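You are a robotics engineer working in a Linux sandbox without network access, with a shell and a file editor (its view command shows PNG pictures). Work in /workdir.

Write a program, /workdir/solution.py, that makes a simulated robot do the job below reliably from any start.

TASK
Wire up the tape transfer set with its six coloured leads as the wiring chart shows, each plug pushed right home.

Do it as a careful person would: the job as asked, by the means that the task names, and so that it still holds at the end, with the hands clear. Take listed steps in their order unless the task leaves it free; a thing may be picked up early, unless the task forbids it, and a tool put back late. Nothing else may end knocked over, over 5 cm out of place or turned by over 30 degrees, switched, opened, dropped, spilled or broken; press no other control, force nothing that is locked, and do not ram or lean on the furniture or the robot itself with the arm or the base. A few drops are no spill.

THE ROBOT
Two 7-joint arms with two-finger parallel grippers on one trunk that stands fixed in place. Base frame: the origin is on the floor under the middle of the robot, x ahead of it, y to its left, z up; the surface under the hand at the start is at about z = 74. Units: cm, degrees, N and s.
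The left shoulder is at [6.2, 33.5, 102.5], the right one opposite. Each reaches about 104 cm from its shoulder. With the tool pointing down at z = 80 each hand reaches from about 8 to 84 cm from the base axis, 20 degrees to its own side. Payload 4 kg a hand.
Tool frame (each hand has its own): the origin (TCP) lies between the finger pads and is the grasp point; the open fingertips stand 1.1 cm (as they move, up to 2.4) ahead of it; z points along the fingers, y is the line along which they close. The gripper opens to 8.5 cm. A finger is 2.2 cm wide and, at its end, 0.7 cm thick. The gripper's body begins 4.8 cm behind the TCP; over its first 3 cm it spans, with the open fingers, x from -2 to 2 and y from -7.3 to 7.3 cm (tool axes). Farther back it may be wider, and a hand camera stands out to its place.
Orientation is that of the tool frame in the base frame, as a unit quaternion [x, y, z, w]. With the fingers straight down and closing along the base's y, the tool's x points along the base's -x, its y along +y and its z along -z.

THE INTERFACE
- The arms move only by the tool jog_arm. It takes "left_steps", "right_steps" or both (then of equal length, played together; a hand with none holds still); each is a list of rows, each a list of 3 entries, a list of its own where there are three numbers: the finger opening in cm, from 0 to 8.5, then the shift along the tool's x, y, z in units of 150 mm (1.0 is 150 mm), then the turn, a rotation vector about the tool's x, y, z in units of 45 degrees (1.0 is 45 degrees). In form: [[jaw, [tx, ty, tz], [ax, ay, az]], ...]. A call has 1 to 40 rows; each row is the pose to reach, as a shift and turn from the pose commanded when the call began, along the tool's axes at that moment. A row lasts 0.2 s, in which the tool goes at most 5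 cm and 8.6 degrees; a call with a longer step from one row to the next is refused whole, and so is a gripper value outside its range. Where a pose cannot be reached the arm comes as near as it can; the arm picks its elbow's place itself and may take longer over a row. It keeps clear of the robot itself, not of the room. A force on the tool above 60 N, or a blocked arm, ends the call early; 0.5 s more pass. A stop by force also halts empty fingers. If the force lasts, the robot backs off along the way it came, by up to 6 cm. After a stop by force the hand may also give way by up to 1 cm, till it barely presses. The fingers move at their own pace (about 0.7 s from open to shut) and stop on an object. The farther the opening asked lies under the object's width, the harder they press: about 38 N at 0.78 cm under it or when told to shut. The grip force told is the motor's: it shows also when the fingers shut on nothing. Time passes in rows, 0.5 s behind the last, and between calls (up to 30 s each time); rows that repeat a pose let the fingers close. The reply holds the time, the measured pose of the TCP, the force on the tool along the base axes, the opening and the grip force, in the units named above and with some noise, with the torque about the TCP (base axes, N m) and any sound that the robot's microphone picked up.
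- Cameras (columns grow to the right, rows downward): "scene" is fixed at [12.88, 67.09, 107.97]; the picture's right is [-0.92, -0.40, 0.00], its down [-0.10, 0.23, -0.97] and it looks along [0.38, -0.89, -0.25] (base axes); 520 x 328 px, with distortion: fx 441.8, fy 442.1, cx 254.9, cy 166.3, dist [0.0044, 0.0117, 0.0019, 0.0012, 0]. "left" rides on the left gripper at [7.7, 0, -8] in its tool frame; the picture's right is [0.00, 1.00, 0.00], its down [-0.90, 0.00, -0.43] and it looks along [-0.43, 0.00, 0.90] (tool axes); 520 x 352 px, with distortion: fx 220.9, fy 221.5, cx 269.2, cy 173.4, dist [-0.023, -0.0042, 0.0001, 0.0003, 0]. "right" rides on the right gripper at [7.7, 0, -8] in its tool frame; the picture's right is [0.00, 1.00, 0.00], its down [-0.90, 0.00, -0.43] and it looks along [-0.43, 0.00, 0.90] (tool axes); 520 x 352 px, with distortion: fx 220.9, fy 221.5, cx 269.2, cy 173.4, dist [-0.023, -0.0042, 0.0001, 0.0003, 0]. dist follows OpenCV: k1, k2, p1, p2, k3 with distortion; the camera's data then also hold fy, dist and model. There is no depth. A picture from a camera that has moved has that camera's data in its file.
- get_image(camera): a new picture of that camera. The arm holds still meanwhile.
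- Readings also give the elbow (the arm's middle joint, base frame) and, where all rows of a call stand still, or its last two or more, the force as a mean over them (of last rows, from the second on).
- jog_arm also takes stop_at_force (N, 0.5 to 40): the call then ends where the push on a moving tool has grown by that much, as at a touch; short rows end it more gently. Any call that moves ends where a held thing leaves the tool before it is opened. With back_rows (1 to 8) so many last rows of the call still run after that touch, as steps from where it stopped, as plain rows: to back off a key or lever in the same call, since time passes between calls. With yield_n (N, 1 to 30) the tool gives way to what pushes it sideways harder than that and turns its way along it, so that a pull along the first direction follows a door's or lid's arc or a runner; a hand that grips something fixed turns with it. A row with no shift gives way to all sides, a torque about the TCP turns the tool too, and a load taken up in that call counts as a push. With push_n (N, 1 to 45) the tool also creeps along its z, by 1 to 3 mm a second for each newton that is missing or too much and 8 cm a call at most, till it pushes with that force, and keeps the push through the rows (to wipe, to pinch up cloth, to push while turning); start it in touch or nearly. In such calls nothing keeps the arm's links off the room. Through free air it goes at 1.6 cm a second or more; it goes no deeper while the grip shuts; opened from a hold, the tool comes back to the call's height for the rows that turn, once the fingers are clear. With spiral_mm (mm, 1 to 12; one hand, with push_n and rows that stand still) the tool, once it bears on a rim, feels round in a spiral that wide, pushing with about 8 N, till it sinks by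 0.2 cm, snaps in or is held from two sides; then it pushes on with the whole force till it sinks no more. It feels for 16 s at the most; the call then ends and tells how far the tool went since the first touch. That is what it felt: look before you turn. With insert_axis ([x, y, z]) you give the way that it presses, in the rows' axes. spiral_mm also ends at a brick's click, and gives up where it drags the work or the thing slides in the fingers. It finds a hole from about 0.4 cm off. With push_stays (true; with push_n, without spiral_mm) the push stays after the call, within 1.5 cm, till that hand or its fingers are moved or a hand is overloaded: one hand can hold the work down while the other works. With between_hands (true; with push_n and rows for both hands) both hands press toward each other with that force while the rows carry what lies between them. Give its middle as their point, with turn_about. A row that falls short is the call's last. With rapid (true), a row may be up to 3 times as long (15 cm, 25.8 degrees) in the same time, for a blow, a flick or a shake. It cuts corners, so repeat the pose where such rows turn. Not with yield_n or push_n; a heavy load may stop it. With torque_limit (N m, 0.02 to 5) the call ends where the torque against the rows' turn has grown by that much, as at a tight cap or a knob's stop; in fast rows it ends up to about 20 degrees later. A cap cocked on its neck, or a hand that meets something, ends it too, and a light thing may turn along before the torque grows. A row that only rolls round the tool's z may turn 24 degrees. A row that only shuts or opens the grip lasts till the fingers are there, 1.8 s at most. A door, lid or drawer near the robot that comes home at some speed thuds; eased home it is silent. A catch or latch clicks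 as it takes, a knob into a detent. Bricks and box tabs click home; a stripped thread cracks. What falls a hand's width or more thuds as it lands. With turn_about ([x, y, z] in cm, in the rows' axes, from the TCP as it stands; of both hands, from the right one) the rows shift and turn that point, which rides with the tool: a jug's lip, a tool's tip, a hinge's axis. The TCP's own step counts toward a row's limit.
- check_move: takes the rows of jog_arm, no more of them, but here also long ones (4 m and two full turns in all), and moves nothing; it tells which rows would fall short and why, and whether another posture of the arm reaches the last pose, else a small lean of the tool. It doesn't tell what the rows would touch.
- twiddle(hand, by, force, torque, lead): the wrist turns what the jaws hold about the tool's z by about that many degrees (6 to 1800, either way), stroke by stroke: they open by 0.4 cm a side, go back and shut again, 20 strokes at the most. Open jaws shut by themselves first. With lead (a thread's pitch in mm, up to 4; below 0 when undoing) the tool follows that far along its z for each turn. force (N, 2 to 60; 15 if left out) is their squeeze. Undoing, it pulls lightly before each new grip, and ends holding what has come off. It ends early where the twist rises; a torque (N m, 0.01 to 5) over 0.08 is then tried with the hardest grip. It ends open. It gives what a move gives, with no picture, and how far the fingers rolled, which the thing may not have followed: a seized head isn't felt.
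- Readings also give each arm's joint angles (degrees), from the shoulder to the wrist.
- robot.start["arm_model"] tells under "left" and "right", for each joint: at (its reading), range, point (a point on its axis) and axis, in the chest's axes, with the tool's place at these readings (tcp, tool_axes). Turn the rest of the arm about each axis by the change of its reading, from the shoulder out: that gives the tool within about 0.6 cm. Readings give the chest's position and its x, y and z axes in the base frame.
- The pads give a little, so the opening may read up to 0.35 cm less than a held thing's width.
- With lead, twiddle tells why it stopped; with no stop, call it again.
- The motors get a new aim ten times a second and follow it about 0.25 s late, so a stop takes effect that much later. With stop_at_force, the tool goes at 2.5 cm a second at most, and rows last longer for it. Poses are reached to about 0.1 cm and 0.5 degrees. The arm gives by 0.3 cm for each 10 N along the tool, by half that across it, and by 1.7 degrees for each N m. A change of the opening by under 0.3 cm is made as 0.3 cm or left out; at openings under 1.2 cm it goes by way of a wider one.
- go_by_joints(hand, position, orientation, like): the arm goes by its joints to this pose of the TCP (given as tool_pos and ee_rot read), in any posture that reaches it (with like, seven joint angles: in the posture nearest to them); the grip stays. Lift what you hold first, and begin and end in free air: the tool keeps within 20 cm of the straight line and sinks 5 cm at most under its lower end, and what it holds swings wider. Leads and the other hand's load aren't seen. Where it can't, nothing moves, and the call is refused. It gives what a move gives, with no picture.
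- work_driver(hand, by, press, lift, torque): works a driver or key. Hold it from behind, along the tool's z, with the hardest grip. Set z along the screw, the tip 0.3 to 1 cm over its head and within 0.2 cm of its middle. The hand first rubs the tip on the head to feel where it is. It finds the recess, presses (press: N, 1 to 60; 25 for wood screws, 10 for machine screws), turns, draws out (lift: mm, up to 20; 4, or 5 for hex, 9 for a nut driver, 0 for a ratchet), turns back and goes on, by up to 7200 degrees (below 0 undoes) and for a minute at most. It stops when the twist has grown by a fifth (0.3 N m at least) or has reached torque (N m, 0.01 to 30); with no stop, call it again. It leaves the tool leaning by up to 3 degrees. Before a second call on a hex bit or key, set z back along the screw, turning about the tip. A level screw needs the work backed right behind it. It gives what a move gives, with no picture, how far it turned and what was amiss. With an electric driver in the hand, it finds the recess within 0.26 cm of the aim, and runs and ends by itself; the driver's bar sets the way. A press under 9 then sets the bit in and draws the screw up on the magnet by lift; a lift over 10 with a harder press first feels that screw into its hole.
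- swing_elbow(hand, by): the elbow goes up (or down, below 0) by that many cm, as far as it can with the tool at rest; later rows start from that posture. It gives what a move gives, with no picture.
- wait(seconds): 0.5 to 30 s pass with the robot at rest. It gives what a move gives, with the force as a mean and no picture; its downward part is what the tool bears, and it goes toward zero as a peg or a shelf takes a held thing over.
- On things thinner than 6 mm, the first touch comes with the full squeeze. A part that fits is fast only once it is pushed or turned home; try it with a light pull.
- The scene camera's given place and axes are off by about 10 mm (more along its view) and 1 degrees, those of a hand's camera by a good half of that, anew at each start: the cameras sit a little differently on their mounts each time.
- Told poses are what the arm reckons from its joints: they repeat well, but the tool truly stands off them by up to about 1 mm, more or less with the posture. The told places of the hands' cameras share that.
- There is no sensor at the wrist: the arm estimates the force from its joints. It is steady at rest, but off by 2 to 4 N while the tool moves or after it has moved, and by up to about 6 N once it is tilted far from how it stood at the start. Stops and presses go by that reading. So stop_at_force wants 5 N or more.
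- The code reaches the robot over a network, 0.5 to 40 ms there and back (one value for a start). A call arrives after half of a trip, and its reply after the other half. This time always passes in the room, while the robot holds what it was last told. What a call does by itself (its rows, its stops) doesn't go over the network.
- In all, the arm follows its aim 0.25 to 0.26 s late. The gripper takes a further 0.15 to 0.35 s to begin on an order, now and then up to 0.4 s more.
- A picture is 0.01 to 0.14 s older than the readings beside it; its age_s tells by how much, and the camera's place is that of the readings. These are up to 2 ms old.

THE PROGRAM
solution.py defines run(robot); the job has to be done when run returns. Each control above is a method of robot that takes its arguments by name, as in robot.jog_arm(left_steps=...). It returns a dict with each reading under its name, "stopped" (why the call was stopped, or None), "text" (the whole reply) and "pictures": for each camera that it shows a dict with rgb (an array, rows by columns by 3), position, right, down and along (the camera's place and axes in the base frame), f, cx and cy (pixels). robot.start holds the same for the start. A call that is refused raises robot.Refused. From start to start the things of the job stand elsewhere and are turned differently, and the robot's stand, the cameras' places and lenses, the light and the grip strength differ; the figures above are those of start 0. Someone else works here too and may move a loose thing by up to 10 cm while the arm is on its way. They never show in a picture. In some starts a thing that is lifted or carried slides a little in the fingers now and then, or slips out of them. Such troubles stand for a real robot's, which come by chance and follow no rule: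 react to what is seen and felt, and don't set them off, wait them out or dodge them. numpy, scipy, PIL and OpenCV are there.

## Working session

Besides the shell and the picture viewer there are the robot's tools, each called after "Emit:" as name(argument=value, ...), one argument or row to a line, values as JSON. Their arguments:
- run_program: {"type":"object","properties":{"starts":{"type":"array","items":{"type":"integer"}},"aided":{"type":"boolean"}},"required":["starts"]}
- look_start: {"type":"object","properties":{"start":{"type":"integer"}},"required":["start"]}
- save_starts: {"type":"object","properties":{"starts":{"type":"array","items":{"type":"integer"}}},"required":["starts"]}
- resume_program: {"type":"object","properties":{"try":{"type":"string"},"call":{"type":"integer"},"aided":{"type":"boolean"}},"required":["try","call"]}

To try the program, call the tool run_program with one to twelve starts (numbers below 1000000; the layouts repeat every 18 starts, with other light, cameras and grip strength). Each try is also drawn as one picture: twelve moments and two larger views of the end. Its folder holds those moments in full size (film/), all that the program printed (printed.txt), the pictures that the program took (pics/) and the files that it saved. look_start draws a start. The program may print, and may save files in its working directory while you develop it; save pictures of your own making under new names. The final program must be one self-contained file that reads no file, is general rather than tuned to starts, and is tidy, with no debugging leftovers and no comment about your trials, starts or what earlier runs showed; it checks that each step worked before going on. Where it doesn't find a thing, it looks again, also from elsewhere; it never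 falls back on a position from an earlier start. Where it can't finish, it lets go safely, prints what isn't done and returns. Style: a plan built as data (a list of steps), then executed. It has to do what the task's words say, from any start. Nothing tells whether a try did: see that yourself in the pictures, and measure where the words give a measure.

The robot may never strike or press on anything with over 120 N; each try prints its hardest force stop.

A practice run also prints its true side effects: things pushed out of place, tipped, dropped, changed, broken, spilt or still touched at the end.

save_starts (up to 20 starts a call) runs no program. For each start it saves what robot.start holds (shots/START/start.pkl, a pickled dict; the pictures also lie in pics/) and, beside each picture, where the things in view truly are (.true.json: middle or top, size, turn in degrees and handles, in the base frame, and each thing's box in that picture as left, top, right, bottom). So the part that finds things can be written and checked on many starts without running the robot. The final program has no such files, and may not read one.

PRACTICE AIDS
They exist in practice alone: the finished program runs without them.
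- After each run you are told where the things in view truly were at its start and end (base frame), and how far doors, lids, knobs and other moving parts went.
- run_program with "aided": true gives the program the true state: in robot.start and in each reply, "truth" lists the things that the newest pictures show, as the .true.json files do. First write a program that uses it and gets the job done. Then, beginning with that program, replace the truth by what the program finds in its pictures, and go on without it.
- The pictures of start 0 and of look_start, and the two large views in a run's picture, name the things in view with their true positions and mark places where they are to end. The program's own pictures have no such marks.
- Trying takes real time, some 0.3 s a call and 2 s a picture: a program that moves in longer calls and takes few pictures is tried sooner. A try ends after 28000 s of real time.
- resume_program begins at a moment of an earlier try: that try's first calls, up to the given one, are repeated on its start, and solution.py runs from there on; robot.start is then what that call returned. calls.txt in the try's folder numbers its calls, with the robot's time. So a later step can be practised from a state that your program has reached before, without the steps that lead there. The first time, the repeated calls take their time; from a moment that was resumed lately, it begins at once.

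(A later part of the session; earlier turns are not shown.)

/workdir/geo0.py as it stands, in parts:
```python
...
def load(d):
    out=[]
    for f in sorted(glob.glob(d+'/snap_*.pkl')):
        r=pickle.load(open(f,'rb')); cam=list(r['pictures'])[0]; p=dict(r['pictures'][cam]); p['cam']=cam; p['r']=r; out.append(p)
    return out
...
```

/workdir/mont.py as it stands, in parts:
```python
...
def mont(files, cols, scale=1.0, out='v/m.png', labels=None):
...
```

```bash
cd /workdir; ls; ls runs; cat base0.py; cat geo0.py; cat kin0.py; cat t1.py; cat mont.py
```

```text
base0.py
geo0.py
kin0.py
mont.py
pics
runs
shots
solution.py
start0
t1.py
v
002_start0
003_start0
004_start0
005_start0
006_start0
007_start0
import numpy as np, pickle, time
from scipy.spatial.transform import Rotation as Rot

def frame(yaw, pitch, flip=False):
    R0=np.diag([-1.,1,-1])
    R=Rot.from_euler('z',yaw,degrees=True).as_matrix()@Rot.from_euler('y',-pitch,degrees=True).as_matrix()@R0
    if flip: R=R@np.diag([-1.,-1,1])
    return R
class Bot:
    def __init__(s,robot):
        s.r=robot; s.last=robot.start; s.n=0
        s.jaw={h:min(8.5,s.last[h+'_width']) for h in('left','right')}
        s.cmd={h:s.pose(h) for h in('left','right')}
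        s.watch=None; s.log=[]
    def pose(s,h):
        return np.array(s.last[h+'_tool_pos']),Rot.from_quat(s.last[h+'_ee_rot']).as_matrix()
    def rows(s,h,p,R,jaw,step=4.0,turn=7.0,hold=0):
        p0,R0=s.cmd[h]
        d=R0.T@(np.array(p)-p0); w=Rot.from_matrix(R0.T@R).as_rotvec(degrees=True)
        n=max(1,int(np.ceil(max(np.linalg.norm(d)/step,np.linalg.norm(w)/turn))))
        rows=[[jaw,list(d*k/n/15),list(w*k/n/45)] for k in range(1,n+1)]
        return rows+[rows[-1]]*hold
    def move(s,h,p=None,R=None,jaw=None,step=4.0,turn=7.0,hold=1,**kw):
        if R is None: R=s.cmd[h][1]
        if p is None: p=s.cmd[h][0]
        p=np.array(p,float)
        if jaw is not None: s.jaw[h]=jaw
        rows=s.rows(h,p,R,s.jaw[h],step,turn,hold)
        t=time.time()
        s.last=s.r.jog_arm(**{h+'_steps':rows[:40]},**kw)
        q,Q=s.pose(h)
        s.log.append((h,p,R,{k:v for k,v in s.last.items() if k!='pictures'})); pickle.dump(s.log,open('log.pkl','wb'))
        s.cmd[h]=(q,Q) if s.last['stopped'] or 'push_n' in kw else (p,R)
        ex=[l for l in s.last['text'].split('\n') if not l.startswith(('left','right','chest','time_s'))]
        tr=[(t['centre'],t.get('yaw'),t.get('tilt')) for t in s.last.get('truth',[]) if t['name']==s.watch]
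        tr=sorted(tr,key=lambda t:np.linalg.norm(t[0]-q))[:1]
        print(h[0],q,'err',np.round(q-p,2),np.round(np.degrees(Rot.from_matrix(Q@R.T).as_rotvec()),1),'F',s.last[h+'_force'],'w',s.last[h+'_width'],s.last[h+'_gripper_force'],tr,ex,'t',s.last['time_s'],'rt %.1f'%(time.time()-t))
        return s.last
    def snap(s,cam,name=None):
        r=dict(s.last,**s.r.get_image(camera=cam)); s.last=r
        pickle.dump(r,open(f'snap_{s.n:03d}_{name or cam}.pkl','wb')); s.n+=1
        return r['pictures'][cam]
import pickle,glob,cv2,numpy as np
from scipy.spatial.transform import Rotation as Rot
from scipy.optimize import least_squares
def load(d):
    out=[]
    for f in sorted(glob.glob(d+'/snap_*.pkl')):
        r=pickle.load(open(f,'rb')); cam=list(r['pictures'])[0]; p=dict(r['pictures'][cam]); p['cam']=cam; p['r']=r; out.append(p)
    return out
def campose(p,cal=np.zeros(6)):
    R=np.array([p['right'],p['down'],p['along']]).T
    return p['position']+R@cal[:3], R@Rot.from_rotvec(cal[3:]).as_matrix()
def proj(p,X,cal=np.zeros(6)):
    c,R=campose(p,cal); q=(np.asarray(X,float)-c)@R
    x=q[...,0]/q[...,2]; y=q[...,1]/q[...,2]; k1,k2,p1,p2,k3=p['dist']; r2=x*x+y*y
    d=1+k1*r2+k2*r2*r2+k3*r2**3
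    return np.stack([p['f']*(x*d+2*p1*x*y+p2*(r2+2*x*x))+p['cx'],p['fy']*(y*d+p1*(r2+2*y*y)+2*p2*x*y)+p['cy']],-1)
def rect(p,o,u,v,nu,nv,res,cal=np.zeros(6)):
    a,b=np.meshgrid(np.arange(nu)*res,np.arange(nv)*res)
    X=np.array(o)+a[...,None]*np.array(u)+b[...,None]*np.array(v)
    m=proj(p,X,cal).astype(np.float32)
    return cv2.remap(p['rgb'],m[...,0],m[...,1],cv2.INTER_CUBIC)
import numpy as np,pickle
from scipy.spatial.transform import Rotation as Rot
def fk(m,q,chest):
    R=np.eye(3); t=np.zeros(3); P=[];A=[]
    for i in range(7):
        p=R@np.array(m['point'][i])+t; a=R@np.array(m['axis'][i]); a/=np.linalg.norm(a)
        P.append(p+chest);A.append(a)
        Q=Rot.from_rotvec(a*np.radians(q[i]-m['at'][i])).as_matrix()
        R=Q@R; t=Q@(t-p)+p
    return R@np.array(m['tcp'])+t+chest, R@np.array(m['tool_axes']).T, np.array(P),np.array(A)
def jac(p,P,A): return np.vstack([np.cross(A,p-P).T,A.T])
from geo0 import *
import json,time
from scipy import ndimage as ndi
Y=dict(iV=11.8,iL=8.4,iR=5,oV=0,oL=-3.4,oR=-6.8,cV=-12.6,cL=-16,cR=-19.4,cP=-23.6,cS=-27.6,cD=-31.3,mP=-40.5,mS=-45.5,dD=-56)
col=dict(V='y',L='w',R='r',S='g',D='b',P=None)
def maps(rgb):
    a=cv2.GaussianBlur(rgb.astype(np.float32),(0,0),0.7); r,g,b=a.transpose(2,0,1); s=a.sum(2)/3+25
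    m=dict(y=(np.minimum(r,g)-b)/s,r=(r-np.maximum(g,b)*1.3)/s,g=(g-np.maximum(r,b))/s*1.5,b=(b-np.maximum(r,g))/s)
    l=a.min(2); m['w']=(l-cv2.GaussianBlur(l,(0,0),3))/s*2
    return {k:np.clip(v,0,0.6) for k,v in m.items()}
def find(p):
    M=maps(p['rgb']); xs=np.arange(40,82,.25); ys=np.arange(-75,55,.25)
    X=np.stack(np.broadcast_arrays(xs[:,None],ys[None],78.),-1); uv=proj(p,X).astype(np.float32)
    c,R=campose(p); q=(X-c)@R; ok=(np.hypot(q[...,0],q[...,1])<1.6*q[...,2])
    G={k:cv2.remap(m,uv[...,0],uv[...,1],cv2.INTER_LINEAR)*ok for k,m in M.items()}
    G={k:g-np.maximum(np.roll(g,7,1),np.roll(g,-7,1)) for k,g in G.items()}
    best=None
    for yaw in np.arange(-6,6.1,1):
        S=0
        for n,y in Y.items():
            if col[n[1]]: S=S+np.roll(G[col[n[1]]],(round(y*np.sin(np.radians(yaw))*4),-round(y*4)),(0,1))
        i,j=np.unravel_index(S.argmax(),S.shape)
        if best is None or S[i,j]>best[0]: best=(round(float(S[i,j]),2),float(xs[i]),float(ys[j]),float(yaw))
    return best
for s in range(36):
    st=pickle.load(open(f'shots/{s}/start.pkl','rb'))
    r=[find(st['pictures'][c]) for c in('left','right')]
    th={}
    for c in('scene','left','right'):
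        for t in json.load(open(f'shots/{s}/pics/000_{c}.true.json'))['things']:
            th[(t['name'],tuple(t['centre']))]=t
    b=max(r)
    out=[]
    for k,t in sorted(th.items()):
        if 'lead' in k[0]:
            e=sorted({tuple(c) for c in t['corners']},key=lambda c:-c[1])
            out.append(k[0][:3]+' '+'/'.join('%d,%d'%(round(b[1]-c[0]),round(c[1]-b[2])) for c in e))
    print(s,r,' '.join(out), st['pictures']['left']['f'])
import sys, cv2, numpy as np
def mont(files, cols, scale=1.0, out='v/m.png', labels=None):
    ims=[cv2.imread(f) if isinstance(f,str) else f for f in files]
    ims=[cv2.resize(i,None,fx=scale,fy=scale,interpolation=cv2.INTER_CUBIC if scale>1 else cv2.INTER_AREA) for i in ims]
    h=max(i.shape[0] for i in ims); w=max(i.shape[1] for i in ims)
    rows=(len(ims)+cols-1)//cols
    M=np.zeros((rows*h,cols*w,3),np.uint8)
    for k,i in enumerate(ims):
        i=i.copy()
        lab=labels[k] if labels else (files[k][-28:] if isinstance(files[k],str) else str(k))
        cv2.putText(i,lab,(3,12),0,0.42,(0,255,255),1)
        M[k//cols*h:k//cols*h+i.shape[0],k%cols*w:k%cols*w+i.shape[1]]=i
    cv2.imwrite(out,M)
if __name__=='__main__':
    mont(sys.argv[4:],int(sys.argv[2]),float(sys.argv[3]),sys.argv[1])
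```

```bash
cd /workdir; cat solution.py; ls shots/0 shots/0/*; ls runs/007_start0 runs/007_start0/pics | head -80
```

```text
import numpy as np, pickle, time
from scipy.spatial.transform import Rotation as Rot

def frame(yaw, pitch, flip=False):
    R0=np.diag([-1.,1,-1])
    R=Rot.from_euler('z',yaw,degrees=True).as_matrix()@Rot.from_euler('y',-pitch,degrees=True).as_matrix()@R0
    if flip: R=R@np.diag([-1.,-1,1])
    return R
class Bot:
    def __init__(s,robot):
        s.r=robot; s.last=robot.start; s.n=0
        s.jaw={h:min(8.5,s.last[h+'_width']) for h in('left','right')}
        s.cmd={h:s.pose(h) for h in('left','right')}
        s.watch=None; s.log=[]
    def pose(s,h):
        return np.array(s.last[h+'_tool_pos']),Rot.from_quat(s.last[h+'_ee_rot']).as_matrix()
    def rows(s,h,p,R,jaw,step=4.0,turn=7.0,hold=0):
        p0,R0=s.cmd[h]
        d=R0.T@(np.array(p)-p0); w=Rot.from_matrix(R0.T@R).as_rotvec(degrees=True)
        n=max(1,int(np.ceil(max(np.linalg.norm(d)/step,np.linalg.norm(w)/turn))))
        rows=[[jaw,list(d*k/n/15),list(w*k/n/45)] for k in range(1,n+1)]
        return rows+[rows[-1]]*hold
    def move(s,h,p=None,R=None,jaw=None,step=4.0,turn=7.0,hold=1,**kw):
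        if R is None: R=s.cmd[h][1]
        if p is None: p=s.cmd[h][0]
        p=np.array(p,float)
        if jaw is not None: s.jaw[h]=jaw
        rows=s.rows(h,p,R,s.jaw[h],step,turn,hold)
        t=time.time()
        s.last=s.r.jog_arm(**{h+'_steps':rows[:40]},**kw)
        q,Q=s.pose(h)
        s.log.append((h,p,R,{k:v for k,v in s.last.items() if k!='pictures'})); pickle.dump(s.log,open('log.pkl','wb'))
        s.cmd[h]=(q,Q) if s.last['stopped'] or 'push_n' in kw else (p,R)
        ex=[l for l in s.last['text'].split('\n') if not l.startswith(('left','right','chest','time_s'))]
        tr=[(t['centre'],t.get('yaw'),t.get('tilt')) for t in s.last.get('truth',[]) if t['name']==s.watch]
        tr=sorted(tr,key=lambda t:np.linalg.norm(t[0]-q))[:1]
        print(h[0],q,'err',np.round(q-p,2),np.round(np.degrees(Rot.from_matrix(Q@R.T).as_rotvec()),1),'F',s.last[h+'_force'],'w',s.last[h+'_width'],s.last[h+'_gripper_force'],tr,ex,'t',s.last['time_s'],'rt %.1f'%(time.time()-t))
        return s.last
    def snap(s,cam,name=None):
        r=dict(s.last,**s.r.get_image(camera=cam)); s.last=r
        pickle.dump(r,open(f'snap_{s.n:03d}_{name or cam}.pkl','wb')); s.n+=1
        return r['pictures'][cam]
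def plug(b,h):
    q=b.pose(h)[0]
    return min([t for t in b.last['truth'] if t['name']==b.watch],key=lambda t:np.linalg.norm(t['centre']-q))
def run(robot):
    b=Bot(robot); h='left'; b.watch='yellow plug'; b.jaw[h]=0
    S=np.array([51.62,8.08,78.0]); R=frame(0,15)
    b.move(h)
    p,Q=b.pose(h); loc=Q.T@(plug(b,h)['centre']-p)
    b.move(h,S+[-3.2,0,0]-R@loc,R,step=1)
    F0=np.array(b.move(h,S+[-2.6,0,0]-R@loc,R,step=.3,hold=2)[h+'_force'])
    F=F0*0
    for k in range(16):
        c,C=b.cmd[h]; p,Q=b.pose(h)
        c=c+[0.2,0,0]; c[1:]+=0.02*F[1:]
        C=Rot.from_rotvec(0.7*Rot.from_matrix(R@Q.T).as_rotvec()).as_matrix()@C
        r=b.move(h,c,C,hold=2); F=np.array(r[h+'_force'])-F0*[1,0,0]
        if 'snap' in r['text'] or F[0]<-26: break
    p,Q=b.pose(h); p=p+[0.4,0,0]
    print('probe')
    for d in ([0,0,0],[0.8,0,0],[0,0,0],[0,.3,0],[0,-.3,0],[0,0,0],[0,0,.15],[0,0,-.15],[0,0,0],[-.8,0,0],[-1.2,0,0],[-1.6,0,0],[-2,0,0],[-2.5,0,0],[-3,0,0]):
        b.move(h,p+d,Q,step=.3,hold=2)
shots/0/start.pkl

shots/0:
pics
start.pkl

shots/0/pics:
000_left.json
000_left.png
000_left.true.json
000_right.json
000_right.png
000_right.true.json
000_scene.json
000_scene.png
000_scene.true.json
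runs/007_start0:
calls.txt
film
film.png
log.pkl
pics
printed.txt
solution.py

runs/007_start0/pics:
014_left.json
014_left.png
```

View /workdir/runs/007_start0/film.png

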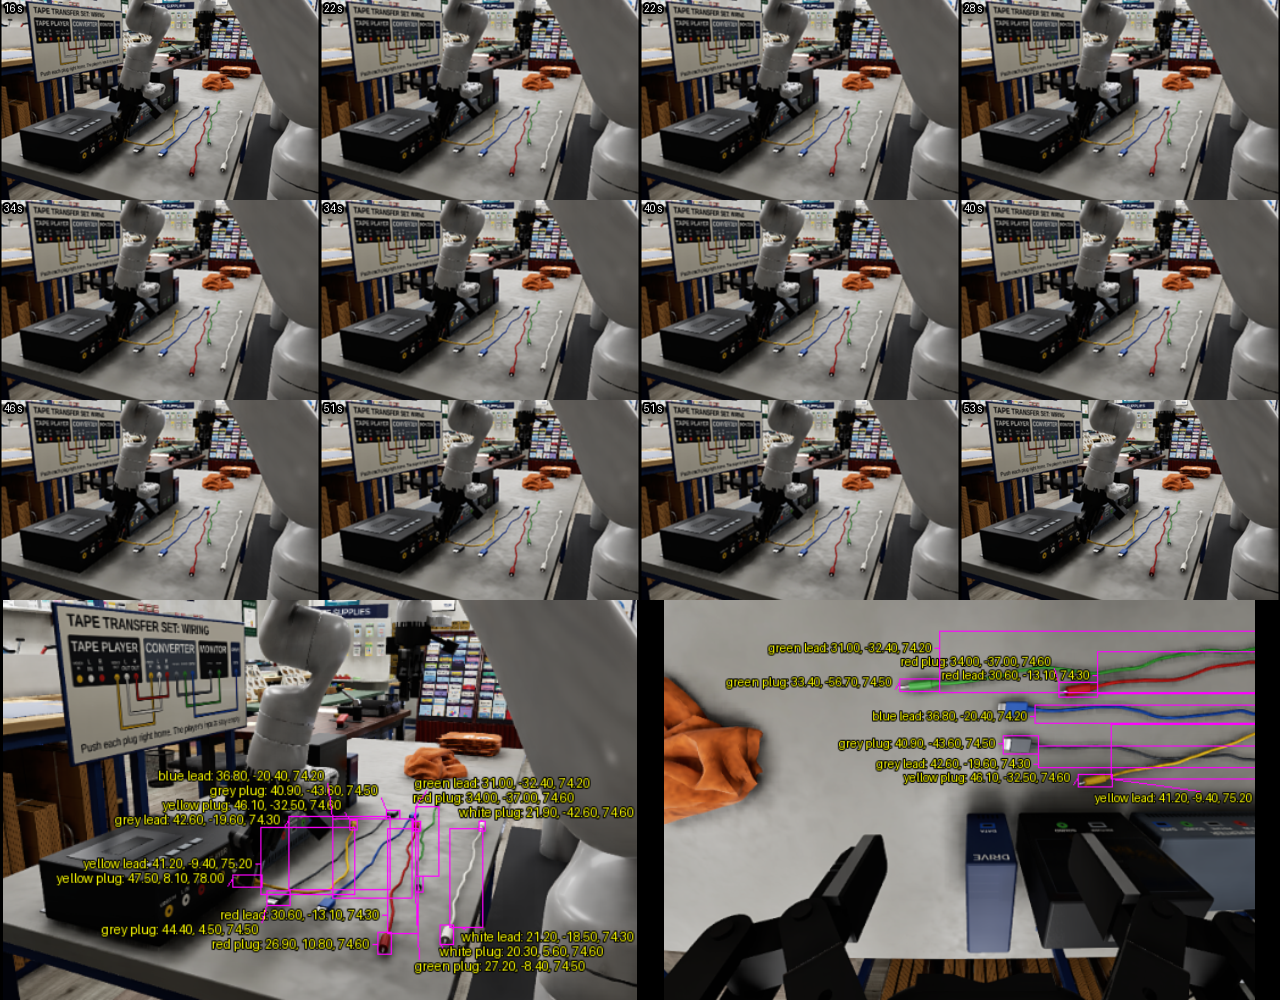

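```bash
cd /workdir; python3 - <<'E'
from mont import mont
mont([f'shots/{s}/pics/000_{c}.png' for s in (0,1,2,3) for c in ('scene','left','right')],3,1.0,'v/m.png')
E
cat shots/0/pics/000_left.true.json | head -c 2500; ls runs/00*/ | head -120
```

```text
{"time_s": 0.0, "things": [{"name": "yellow lead", "centre": [42.8, -9.7, 74.4], "corners": [[39.5, 12.0, 74.6], [46.0, -31.5, 74.6], [46.0, -31.5, 74.6], [39.5, 12.0, 74.6]], "top_z": 74.6, "box": [73, 77, 296, 115]}, {"name": "yellow plug", "centre": [39.1, 14.1, 74.6], "size": [1.2, 1.2, 4.7], "yaw": 8.0, "tilt": 90, "foot_top_z": [73.9, 75.3], "box": [296, 71, 321, 80]}, {"name": "yellow plug", "centre": [46.4, -33.6, 74.6], "size": [1.2, 1.2, 4.7], "yaw": -171.0, "tilt": 90, "foot_top_z": [73.9, 75.3], "box": [53, 113, 75, 121]}, {"name": "white lead", "centre": [21.2, -18.5, 74.3], "corners": [[20.4, 3.5, 74.6], [21.8, -40.5, 74.6], [21.8, -40.5, 74.6], [20.4, 3.5, 74.6]], "top_z": 74.6}, {"name": "white plug", "centre": [20.3, 5.6, 74.6], "size": [1.2, 1.2, 4.7], "yaw": 2.0, "tilt": 90, "foot_top_z": [73.9, 75.3]}, {"name": "white plug", "centre": [21.9, -42.6, 74.6], "size": [1.2, 1.2, 4.7], "yaw": -178.0, "tilt": 90, "foot_top_z": [73.9, 75.3]}, {"name": "red lead", "centre": [30.6, -13.1, 74.3], "corners": [[27.2, 8.7, 74.6], [33.7, -34.8, 74.6], [33.7, -34.8, 74.6], [27.2, 8.7, 74.6]], "top_z": 74.6, "box": [32, -7, 279, 45]}, {"name": "red plug", "centre": [26.9, 10.8, 74.6], "size": [1.2, 1.2, 4.7], "yaw": 9.0, "tilt": 90, "foot_top_z": [74.0, 75.2], "box": [278, -14, 309, -1]}, {"name": "red plug", "centre": [34.0, -37.0, 74.6], "size": [1.2, 1.2, 4.7], "yaw": -171.0, "tilt": 90, "foot_top_z": [74.0, 75.2], "box": [10, 42, 35, 53]}, {"name": "grey lead", "centre": [42.6, -19.6, 74.3], "corners": [[41.0,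 -41.5, 74.5], [41.0, -41.5, 74.5], [44.2, 2.4, 74.5], [44.2, 2.4, 74.5]], "top_z": 74.5, "box": [15, 85, 243, 109]}, {"name": "grey plug", "centre": [44.4, 4.5, 74.5], "size": [2.0, 1.1, 4.6], "yaw": -4.0, "tilt": 90, "foot_top_z": [74.0, 75.1], "box": [243, 99, 267, 112]}, {"name": "grey plug", "centre": [40.9, -43.6, 74.5], "size": [2.0, 1.1, 4.6], "yaw": 176.0, "tilt": 90, "foot_top_z": [74.0, 75.1], "box": [-7, 82, 17, 96]}, {"name": "green lead", "centre": [31.0, -32.4, 74.2], "corners": [[27.8, -10.7, 74.5], [33.2, -54.3, 74.5], [33.2, -54.3, 74.5], [27.8, -10.7, 74.5]], "top_z": 74.5, "box": [-5, -1, 159, 39]}, {"name": "green plug", "centre": [27.2, -8.4, 74.5], "size": [1.0, 1.0, 5.1], "yaw": 15.0, "tilt": 90, "foot_top_z": [74.0, 75.0], "box": [157, -12, 188, 2]}, {"name": "green plug", "centre": [33.4, -56.7, 74.5], "size": [1.0, 1.0, 5.1], "yaw": -175.0, "tilt": 90, "foot_top_z": [74.0, 75.0]}, {"name": "blue lead", "centre": [36.8runs/002_start0/:
calls.txt
film
film.png
pics
printed.txt
snap_000_left.pkl
solution.py

runs/003_start0/:
calls.txt
film
film.png
pics
printed.txt
snap_000_left.pkl
snap_001_left.pkl
snap_002_left.pkl
snap_003_left.pkl
snap_004_left.pkl
snap_005_left.pkl
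snap_006_left.pkl
snap_007_scene.pkl
snap_008_left.pkl
snap_009_right.pkl
snap_010_right.pkl
snap_011_right.pkl
snap_012_right.pkl
snap_013_scene.pkl
solution.py

runs/004_start0/:
calls.txt
film
film.png
pics
printed.txt
snap_000_left.pkl
snap_001_left.pkl
snap_002_left.pkl
snap_003_left.pkl
snap_004_scene.pkl
snap_005_left.pkl
snap_006_scene.pkl
snap_007_left.pkl
snap_008_scene.pkl
snap_009_left.pkl
snap_010_scene.pkl
snap_011_left.pkl
snap_012_scene.pkl
snap_013_left.pkl
snap_014_scene.pkl
solution.py

runs/005_start0/:
calls.txt
film
film.png
pics
printed.txt
snap_000_left.pkl
snap_001_left.pkl
snap_002_left.pkl
snap_003_left.pkl
snap_004_left.pkl
snap_005_left.pkl
snap_006_left.pkl
snap_007_left.pkl
snap_008_left.pkl
snap_009_left.pkl
snap_010_left.pkl
snap_011_left.pkl
snap_012_left.pkl
snap_013_left.pkl
snap_014_left.pkl
snap_015_left.pkl
snap_016_scene.pkl
solution.py

runs/006_start0/:
calls.txt
film
film.png
pics
printed.txt
solution.py

runs/007_start0/:
calls.txt
film
film.png
log.pkl
pics
printed.txt
solution.py
```

View /workdir/v/m.png

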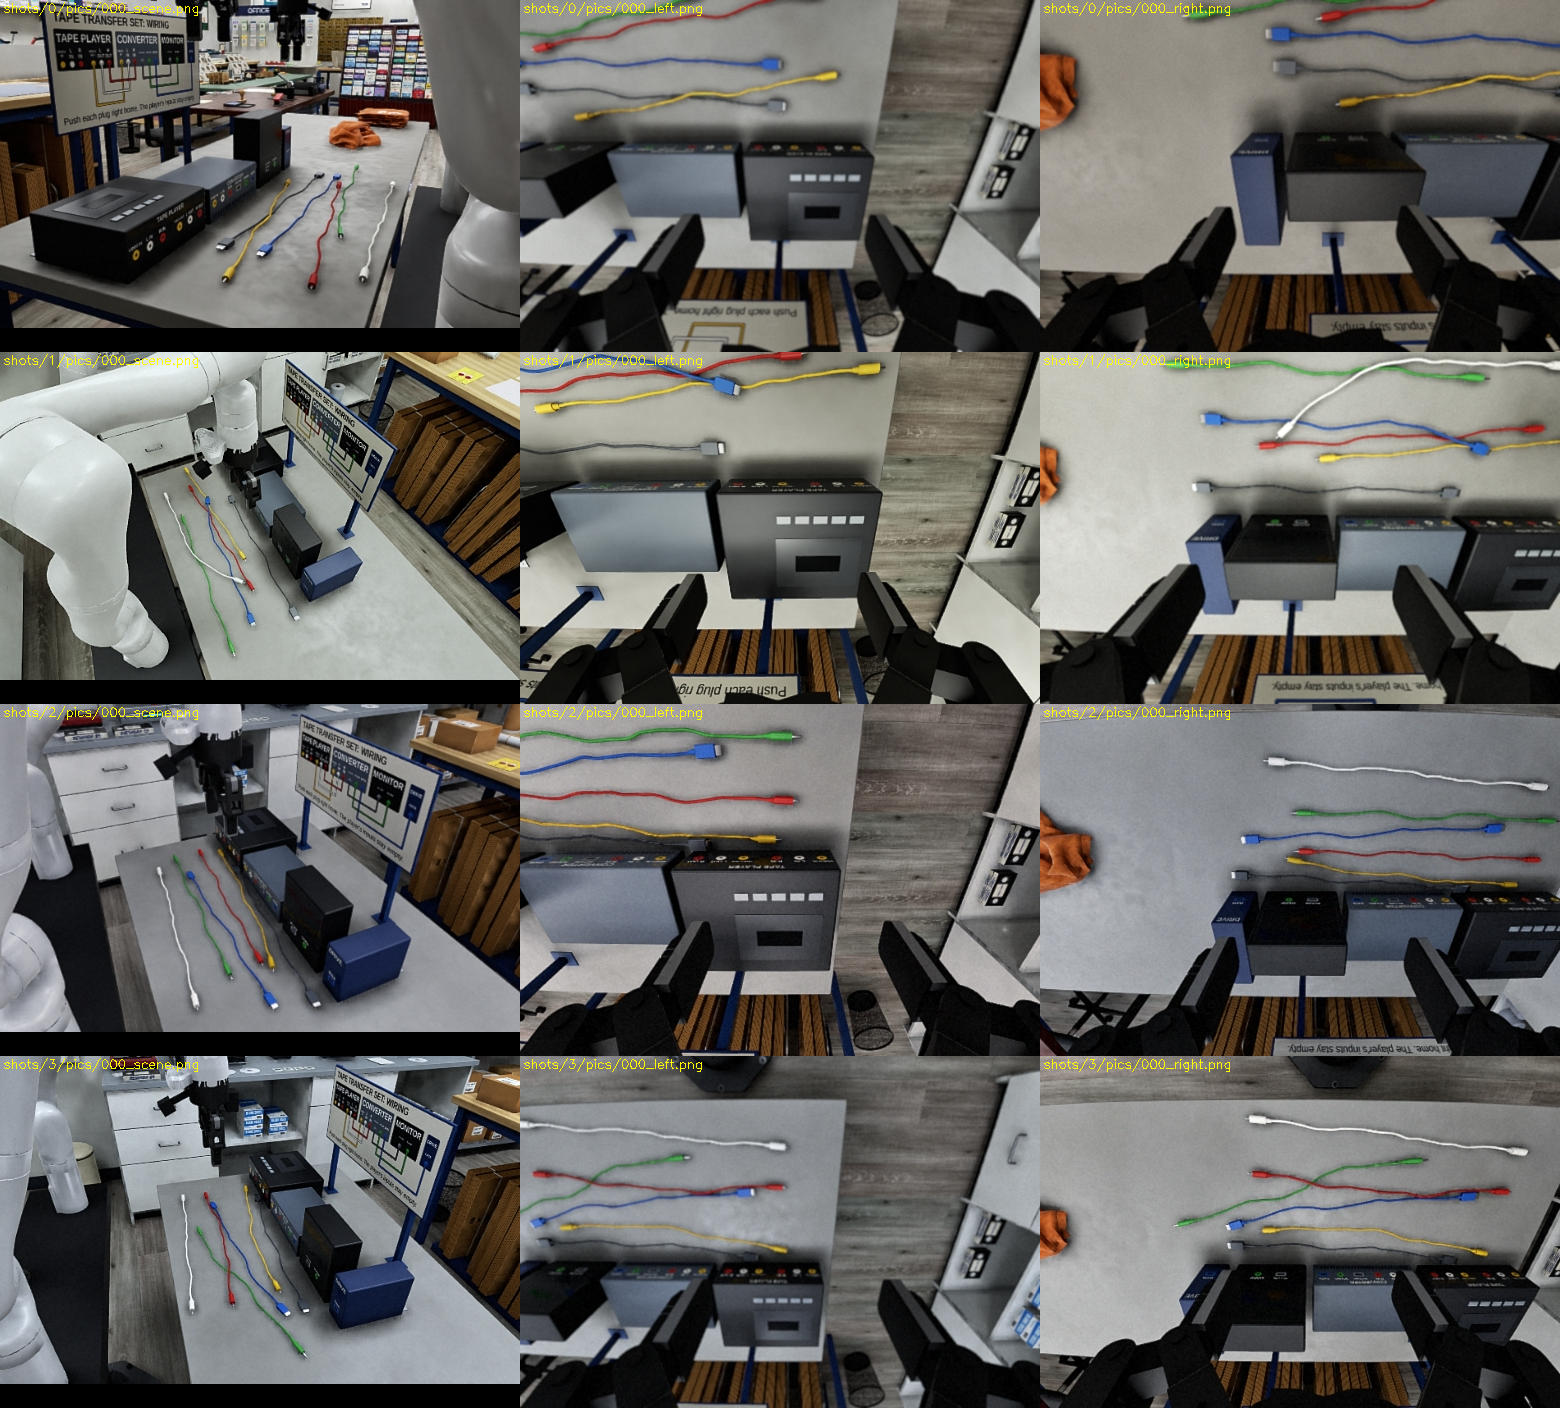

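```bash
cd /workdir; python3 - <<'E'
import pickle,numpy as np
np.set_printoptions(precision=2,suppress=True,linewidth=200)
st=pickle.load(open('shots/0/start.pkl','rb'))
print(st.keys())
for h in('left','right'):
    m=st['arm_model'][h]
    for k,v in m.items(): print(h,k,np.array(v).round(2).tolist())
for s in range(18):
    st=pickle.load(open(f'shots/{s}/start.pkl','rb'))
    print(s,st['left_tool_pos'],st['left_joint angles'],st['right_tool_pos'],st['right_joint angles'],st['chest position'])
E
python3 t1.py | head -18 | cut -c1-230
```

```text
dict_keys(['stopped', 'text', 'time_s', 'left_tool_pos', 'left_ee_rot', 'left_force', 'left_ft_torque', 'left_width', 'left_gripper_force', 'left_joint angles', 'left_elbow', 'right_tool_pos', 'right_ee_rot', 'right_force', 'right_ft_torque', 'right_width', 'right_gripper_force', 'right_joint angles', 'right_elbow', 'chest position', 'chest axes', 'pictures', 'arm_model'])
left at [23.95, 23.25, -15.57, 68.54, 6.11, 88.94, 141.59]
left range [[-175.0, 175.0], [-126.0, 126.0], [-175.0, 175.0], [2.0, 145.0], [-175.0, 175.0], [-117.0, 117.0], [-175.0, 175.0]]
left point [[6.0, 33.0, -12.84], [6.22, 33.49, 0.0], [14.07, 30.7, 19.33], [21.26, 26.84, 38.73], [37.2, 13.39, 38.42], [45.49, 6.79, 38.24], [45.49, 6.78, 21.49]]
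left axis [[0.0, 0.0, -1.0], [0.41, 0.91, 0.0], [0.36, -0.16, 0.92], [0.62, 0.78, -0.11], [0.78, -0.62, -0.02], [0.62, 0.78, 0.0], [0.0, -0.0, -1.0]]
0 [(4.85, 51.25, 7.75, 0.0), (2.05, 50.75, 8.0, 0.0)] blu 14,-6/15,-50 gre 23,-18/18,-62 gre 7,-5/10,-49 red 24,1/18,-43 whi 31,-4/29,-48 yel 12,4/5,-39 220.9
1 [(4.04, 52.0, 17.5, 0.0), (4.54, 51.0, 17.75, 0.0)] blu 14,-10/17,-53 gre 24,-14/25,-58 gre 4,-13/5,-57 red 16,0/13,-44 whi 26,0/17,-41 yel 15,10/11,-33 220.9
2 [(5.08, 56.25, 18.0, 0.0), (5.35, 57.0, 19.5, 0.0)] blu 15,-8/13,-52 gre 17,2/18,-42 gre 2,-11/4,-55 red 8,3/10,-41 whi 23,-2/26,-46 yel 2,0/8,-44 220.9
3 [(6.39, 67.5, 23.0, -1.0), (5.84, 66.25, 23.0, -1.0)] blu 18,-4/12,-48 gre 24,-17/12,-59 gre 3,-4/6,-48 red 19,2/22,-42 whi 27,2/31,-41 yel 5,3/10,-41 220.9
4 [(6.27, 56.25, 12.75, 0.0), (5.33, 56.75, 13.5, 0.0)] blu 17,-11/12,-54 gre 29,-16/22,-60 gre 5,-12/7,-56 red 24,6/18,-37 whi 26,-1/20,-44 yel 13,-3/11,-47 220.9
5 [(6.07, 52.0, 8.5, 0.0), (1.46, 75.5, -3.5, 2.0)] blu 13,-16/9,-59 gre 26,-15/14,-58 gre 9,-8/7,-52 red 16,6/20,-38 whi 30,-2/21,-44 yel 7,-1/11,-45 220.9
6 [(6.78, 61.75, 18.0, 1.0), (5.16, 62.0, 17.0, -1.0)] blu 18,-15/12,-59 gre 22,-13/20,-57 gre 4,0/3,-44 red 21,1/19,-43 whi 29,-2/29,-46 yel 3,10/12,-33 220.9
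7 [(6.55, 61.5, 23.25, 0.0), (6.68, 61.75, 23.25, -1.0)] blu 21,-13/21,-13/14,-54 gre 18,-6/27,-49 gre 7,-12/7,-56 red 15,3/12,-40 whi 24,8/30,-36 yel 10,-4/20,-46 220.9
8 [(6.29, 56.5, 13.25, 0.0), (4.83, 56.25, 13.75, 0.0)] blu 15,-13/16,-57 gre 23,-14/22,-58 gre 7,-2/9,-46 red 13,-3/12,-47 whi 30,-4/18,-46 yel 9,5/11,-39 220.9
9 [(6.14, 65.75, 8.0, 0.0), (4.81, 66.5, 7.75, -1.0)] blu 12,-7/12,-51 gre 25,-8/19,-51 gre 5,-3/4,-47 red 24,7/18,-37 whi 27,0/22,-44 yel 15,6/12,-38 220.9
10 [(7.04, 66.5, 18.25, 0.0), (6.42, 66.0, 17.75, 1.0)] blu 14,-10/16,-54 gre 18,-16/9,-58 gre 2,-5/4,-49 red 24,6/23,-38 whi 30,4/28,-40 yel 14,5/4,-38 220.9
11 [(4.99, 61.25, 8.25, 1.0), (2.89, 62.25, 7.25, -1.0)] blu 2,-15/4,-59 gre 25,-15/28,-59 gre 3,-4/6,-48 red 19,-6/18,-50 whi 26,6/30,-38 yel 15,-2/12,-46 220.9
12 [(4.85, 51.75, 28.25, 0.0), (6.36, 51.0, 27.0, 0.0)] blu 14,-15/8,-58 gre 22,-14/19,-58 gre 3,-2/11,-45 red 20,8/26,-35 whi 15,1/30,-38 yel 4,6/2,-38 220.9
13 [(5.47, 56.75, 18.75, 0.0), (6.16, 56.0, 18.25, 0.0)] blu 9,-16/4,-59 gre 24,-14/22,-58 gre 6,-6/9,-49 red 18,1/18,-43 whi 25,0/21,-44 yel 9,3/6,-41 220.9
14 [(6.27, 66.0, 28.0, 0.0), (3.47, 65.5, 25.25, -2.0)] blu 12,-10/16,-54 gre 17,-4/12,-47 gre 6,-4/3,-48 red 16,7/18,-37 whi 23,4/26,-39 yel 8,4/10,-40 220.9
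15 [(6.15, 56.75, 24.25, 0.0), (6.69, 57.0, 22.75, 0.0)] blu 5,2/2,-42 gre 31,3/25,-41 gre 4,-13/4,-57 red 8,10/18,-33 whi 28,-8/17,-51 yel 15,10/11,-33 220.9
16 [(6.36, 56.25, 27.75, 1.0), (6.76, 56.0, 27.5, 0.0)] blu 4,7/15,-36 gre 24,-16/22,-60 gre 9,0/7,-44 red 10,8/19,-35 whi 13,-3/19,-46 yel 14,6/11,-38 220.9
17 [(4.41, 57.5, 7.75, 0.0), (4.19, 57.5, 7.25, 0.0)] blu 18,-16/8,-59 gre 20,1/23,-43 gre 8,-5/4,-48 red 25,10/19,-33 whi 29,-6/31,-49 yel 15,4/9,-40 220.9Traceback (most recent call last):
  File "<stdin>", line 7, in <module>
numpy._core._exceptions._UFuncOutputCastingError: Cannot cast ufunc 'multiply' output from dtype('float64') to dtype('bool') with casting rule 'same_kind'
```

```bash
cd /workdir; python3 - <<'E'
import pickle,numpy as np
np.set_printoptions(precision=2,suppress=True,linewidth=200)
st=pickle.load(open('shots/0/start.pkl','rb'))
for h in('left','right'):
    m=st['arm_model'][h]
    for k,v in m.items(): print(h,k,v)
for s in range(18):
    st=pickle.load(open(f'shots/{s}/start.pkl','rb'))
    print(s,st['left_tool_pos'],st['left_joint angles'],st['right_tool_pos'],st['right_joint angles'],st['chest position'])
E
```

```text
left at [23.95, 23.25, -15.57, 68.54, 6.11, 88.94, 141.59]
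left range [[-175.0, 175.0], [-126.0, 126.0], [-175.0, 175.0], [2.0, 145.0], [-175.0, 175.0], [-117.0, 117.0], [-175.0, 175.0]]
left point [[6.0, 33.0, -12.84], [6.22, 33.49, 0.0], [14.07, 30.7, 19.33], [21.26, 26.84, 38.73], [37.2, 13.39, 38.42], [45.49, 6.79, 38.24], [45.49, 6.78, 21.49]]
left axis [[0.0, 0.0, -1.0], [0.4059, 0.9139, 0.0], [0.3608, -0.1602, 0.9188], [0.6164, 0.7803, -0.106], [0.7834, -0.6213, -0.0177], [0.6214, 0.7835, 0.0005], [0.0009, -0.0001, -1.0]]
left slides [False, False, False, False, False, False, False]
left tcp [45.5, 6.78, 7.29]
left tool_axes [[-1.0, 0.0001, -0.0009], [0.0001, 1.0, -0.0001], [0.0009, -0.0001, -1.0]]
right at [28.4, 21.78, 55.11, 86.41, -18.04, 81.01, -152.5]
right range [[-175.0, 175.0], [-126.0, 126.0], [-175.0, 175.0], [2.0, 145.0], [-175.0, 175.0], [-117.0, 117.0], [-175.0, 175.0]]
right point [[6.0, -33.0, -12.84], [6.26, -33.47, 0.0], [13.43, -30.32, 19.54], [20.55, -26.06, 38.88], [39.06, -35.03, 35.48], [48.35, -39.85, 33.85], [48.41, -39.83, 17.11]]
right axis [[0.0, 0.0, 1.0], [-0.4756, 0.8797, 0.0], [-0.3264, -0.1764, -0.9286], [0.398, 0.8654, -0.3043], [-0.8761, 0.4569, 0.1537], [0.4627, 0.8865, 0.0017], [-0.0031, -0.0003, 1.0]]
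right slides [False, False, False, False, False, False, False]
right tcp [48.45, -39.83, 2.9]
right tool_axes [[-1.0, 0.0011, -0.0031], [0.0011, 1.0, 0.0003], [0.0031, 0.0003, -1.0]]
0 [45.51, 6.78, 109.77] [23.9, 23.2, -15.6, 68.5, 6.1, 88.9, 141.6] [48.46, -39.83, 105.38] [28.4, 21.8, 55.1, 86.4, -18.0, 81.0, -152.5] [0.01, 0.01, 102.48]
1 [51.09, 18.54, 102.75] [-5.7, 28.3, -38.1, 79.0, 17.3, 78.6, 147.5] [40.56, -21.76, 109.88] [-36.2, 19.7, -74.4, 87.8, 18.8, 86.9, 141.4] [0.01, -0.01, 102.48]
2 [52.11, 25.22, 101.61] [-24.7, 34.7, -59.7, 81.5, 29.9, 80.5, 144.8] [40.23, -22.27, 110.54] [-38.2, 18.8, -75.6, 87.5, 18.3, 87.7, 142.7] [0.02, 0.0, 102.48]
3 [45.17, 30.12, 110.83] [-21.7, 13.5, -33.7, 82.0, 7.5, 86.8, 168.3] [44.65, -11.03, 108.54] [8.5, 21.1, -31.7, 76.4, 10.9, 85.4, 140.7] [-0.0, 0.01, 102.48]
4 [44.63, 11.0, 109.02] [14.6, 19.8, -22.3, 75.7, 7.4, 85.9, 143.8] [45.94, -29.04, 106.24] [-43.1, 34.3, -83.4, 87.2, 34.0, 88.6, 140.1] [0.01, 0.01, 102.49]
5 [45.37, 7.63, 103.63] [20.6, 23.9, -18.5, 79.4, 7.6, 77.9, 140.7] [51.77, -43.2, 106.65] [22.0, 28.6, 58.6, 76.8, -24.1, 87.5, -145.8] [-0.01, -0.0, 102.49]
6 [44.05, 13.13, 104.61] [5.5, 19.9, -31.1, 85.3, 10.4, 77.6, 142.7] [48.14, -25.25, 108.18] [-30.6, 29.5, -68.5, 79.5, 27.3, 88.9, 144.3] [-0.01, 0.01, 102.48]
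7 [49.61, 22.21, 101.1] [-26.2, 38.2, -71.5, 85.6, 36.3, 82.2, 133.6] [43.56, -14.78, 106.59] [-3.5, 19.3, -41.2, 84.5, 12.7, 80.8, 142.0] [0.0, 0.0, 102.48]
8 [45.11, 8.82, 107.16] [18.1, 22.1, -20.7, 75.7, 7.7, 83.6, 141.7] [46.39, -28.31, 104.94] [-41.6, 38.3, -86.6, 88.3, 38.2, 89.1, 135.4] [-0.01, -0.0, 102.48]
9 [44.41, 11.88, 104.78] [7.4, 21.1, -31.0, 83.4, 10.9, 78.5, 141.2] [42.89, -33.4, 111.14] [119.6, -34.1, 79.8, 87.9, 33.8, 97.4, 143.2] [-0.01, 0.0, 102.48]
10 [43.75, 14.0, 109.89] [8.0, 17.0, -26.1, 78.4, 7.4, 86.3, 146.3] [43.35, -15.33, 111.03] [-0.7, 16.9, -36.4, 78.0, 10.0, 88.2, 145.2] [-0.0, -0.01, 102.47]
11 [45.55, 6.1, 111.74] [24.8, 24.0, -15.9, 63.8, 6.4, 93.0, 140.9] [50.8, -46.28, 102.28] [17.2, 29.0, 54.9, 83.4, -23.7, 79.8, -141.6] [0.01, -0.01, 102.49]
12 [47.42, 38.76, 103.03] [23.9, 18.7, 43.9, 91.5, -13.3, 75.1, -158.1] [37.53, -3.36, 102.03] [37.5, 18.7, -7.7, 88.9, 2.7, 72.5, 134.3] [-0.0, -0.01, 102.5]
13 [43.44, 15.16, 107.66] [-0.5, 17.6, -35.8, 83.3, 10.3, 82.4, 144.6] [39.02, -24.35, 111.19] [125.4, -26.2, 80.0, 92.1, 25.9, 92.4, 134.7] [0.01, 0.01, 102.46]
14 [43.49, 32.56, 110.12] [60.0, 19.7, 83.3, 88.8, -19.6, 88.8, -156.7] [45.26, -7.83, 110.25] [20.2, 22.6, -19.9, 69.1, 7.5, 89.5, 141.4] [-0.01, 0.01, 102.48]
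15 [47.27, 26.85, 105.07] [-25.0, 21.5, -48.0, 86.5, 16.2, 79.0, 155.9] [45.04, -9.24, 105.01] [17.3, 22.1, -20.9, 79.8, 7.8, 79.5, 141.9] [-0.0, 0.03, 102.49]
16 [44.57, 31.12, 104.07] [-48.3, 31.4, -80.8, 93.0, 31.3, 82.6, 144.5] [37.55, -2.08, 109.71] [44.8, 17.7, 0.8, 75.8, -0.2, 86.5, 136.0] [0.01, -0.01, 102.49]
17 [53.79, 7.61, 104.42] [14.9, 35.3, -26.4, 61.0, 14.9, 86.8, 142.1] [49.79, -35.35, 105.09] [40.0, 27.9, 68.7, 85.3, -25.9, 84.3, -151.0] [-0.01, 0.01, 102.49]
```

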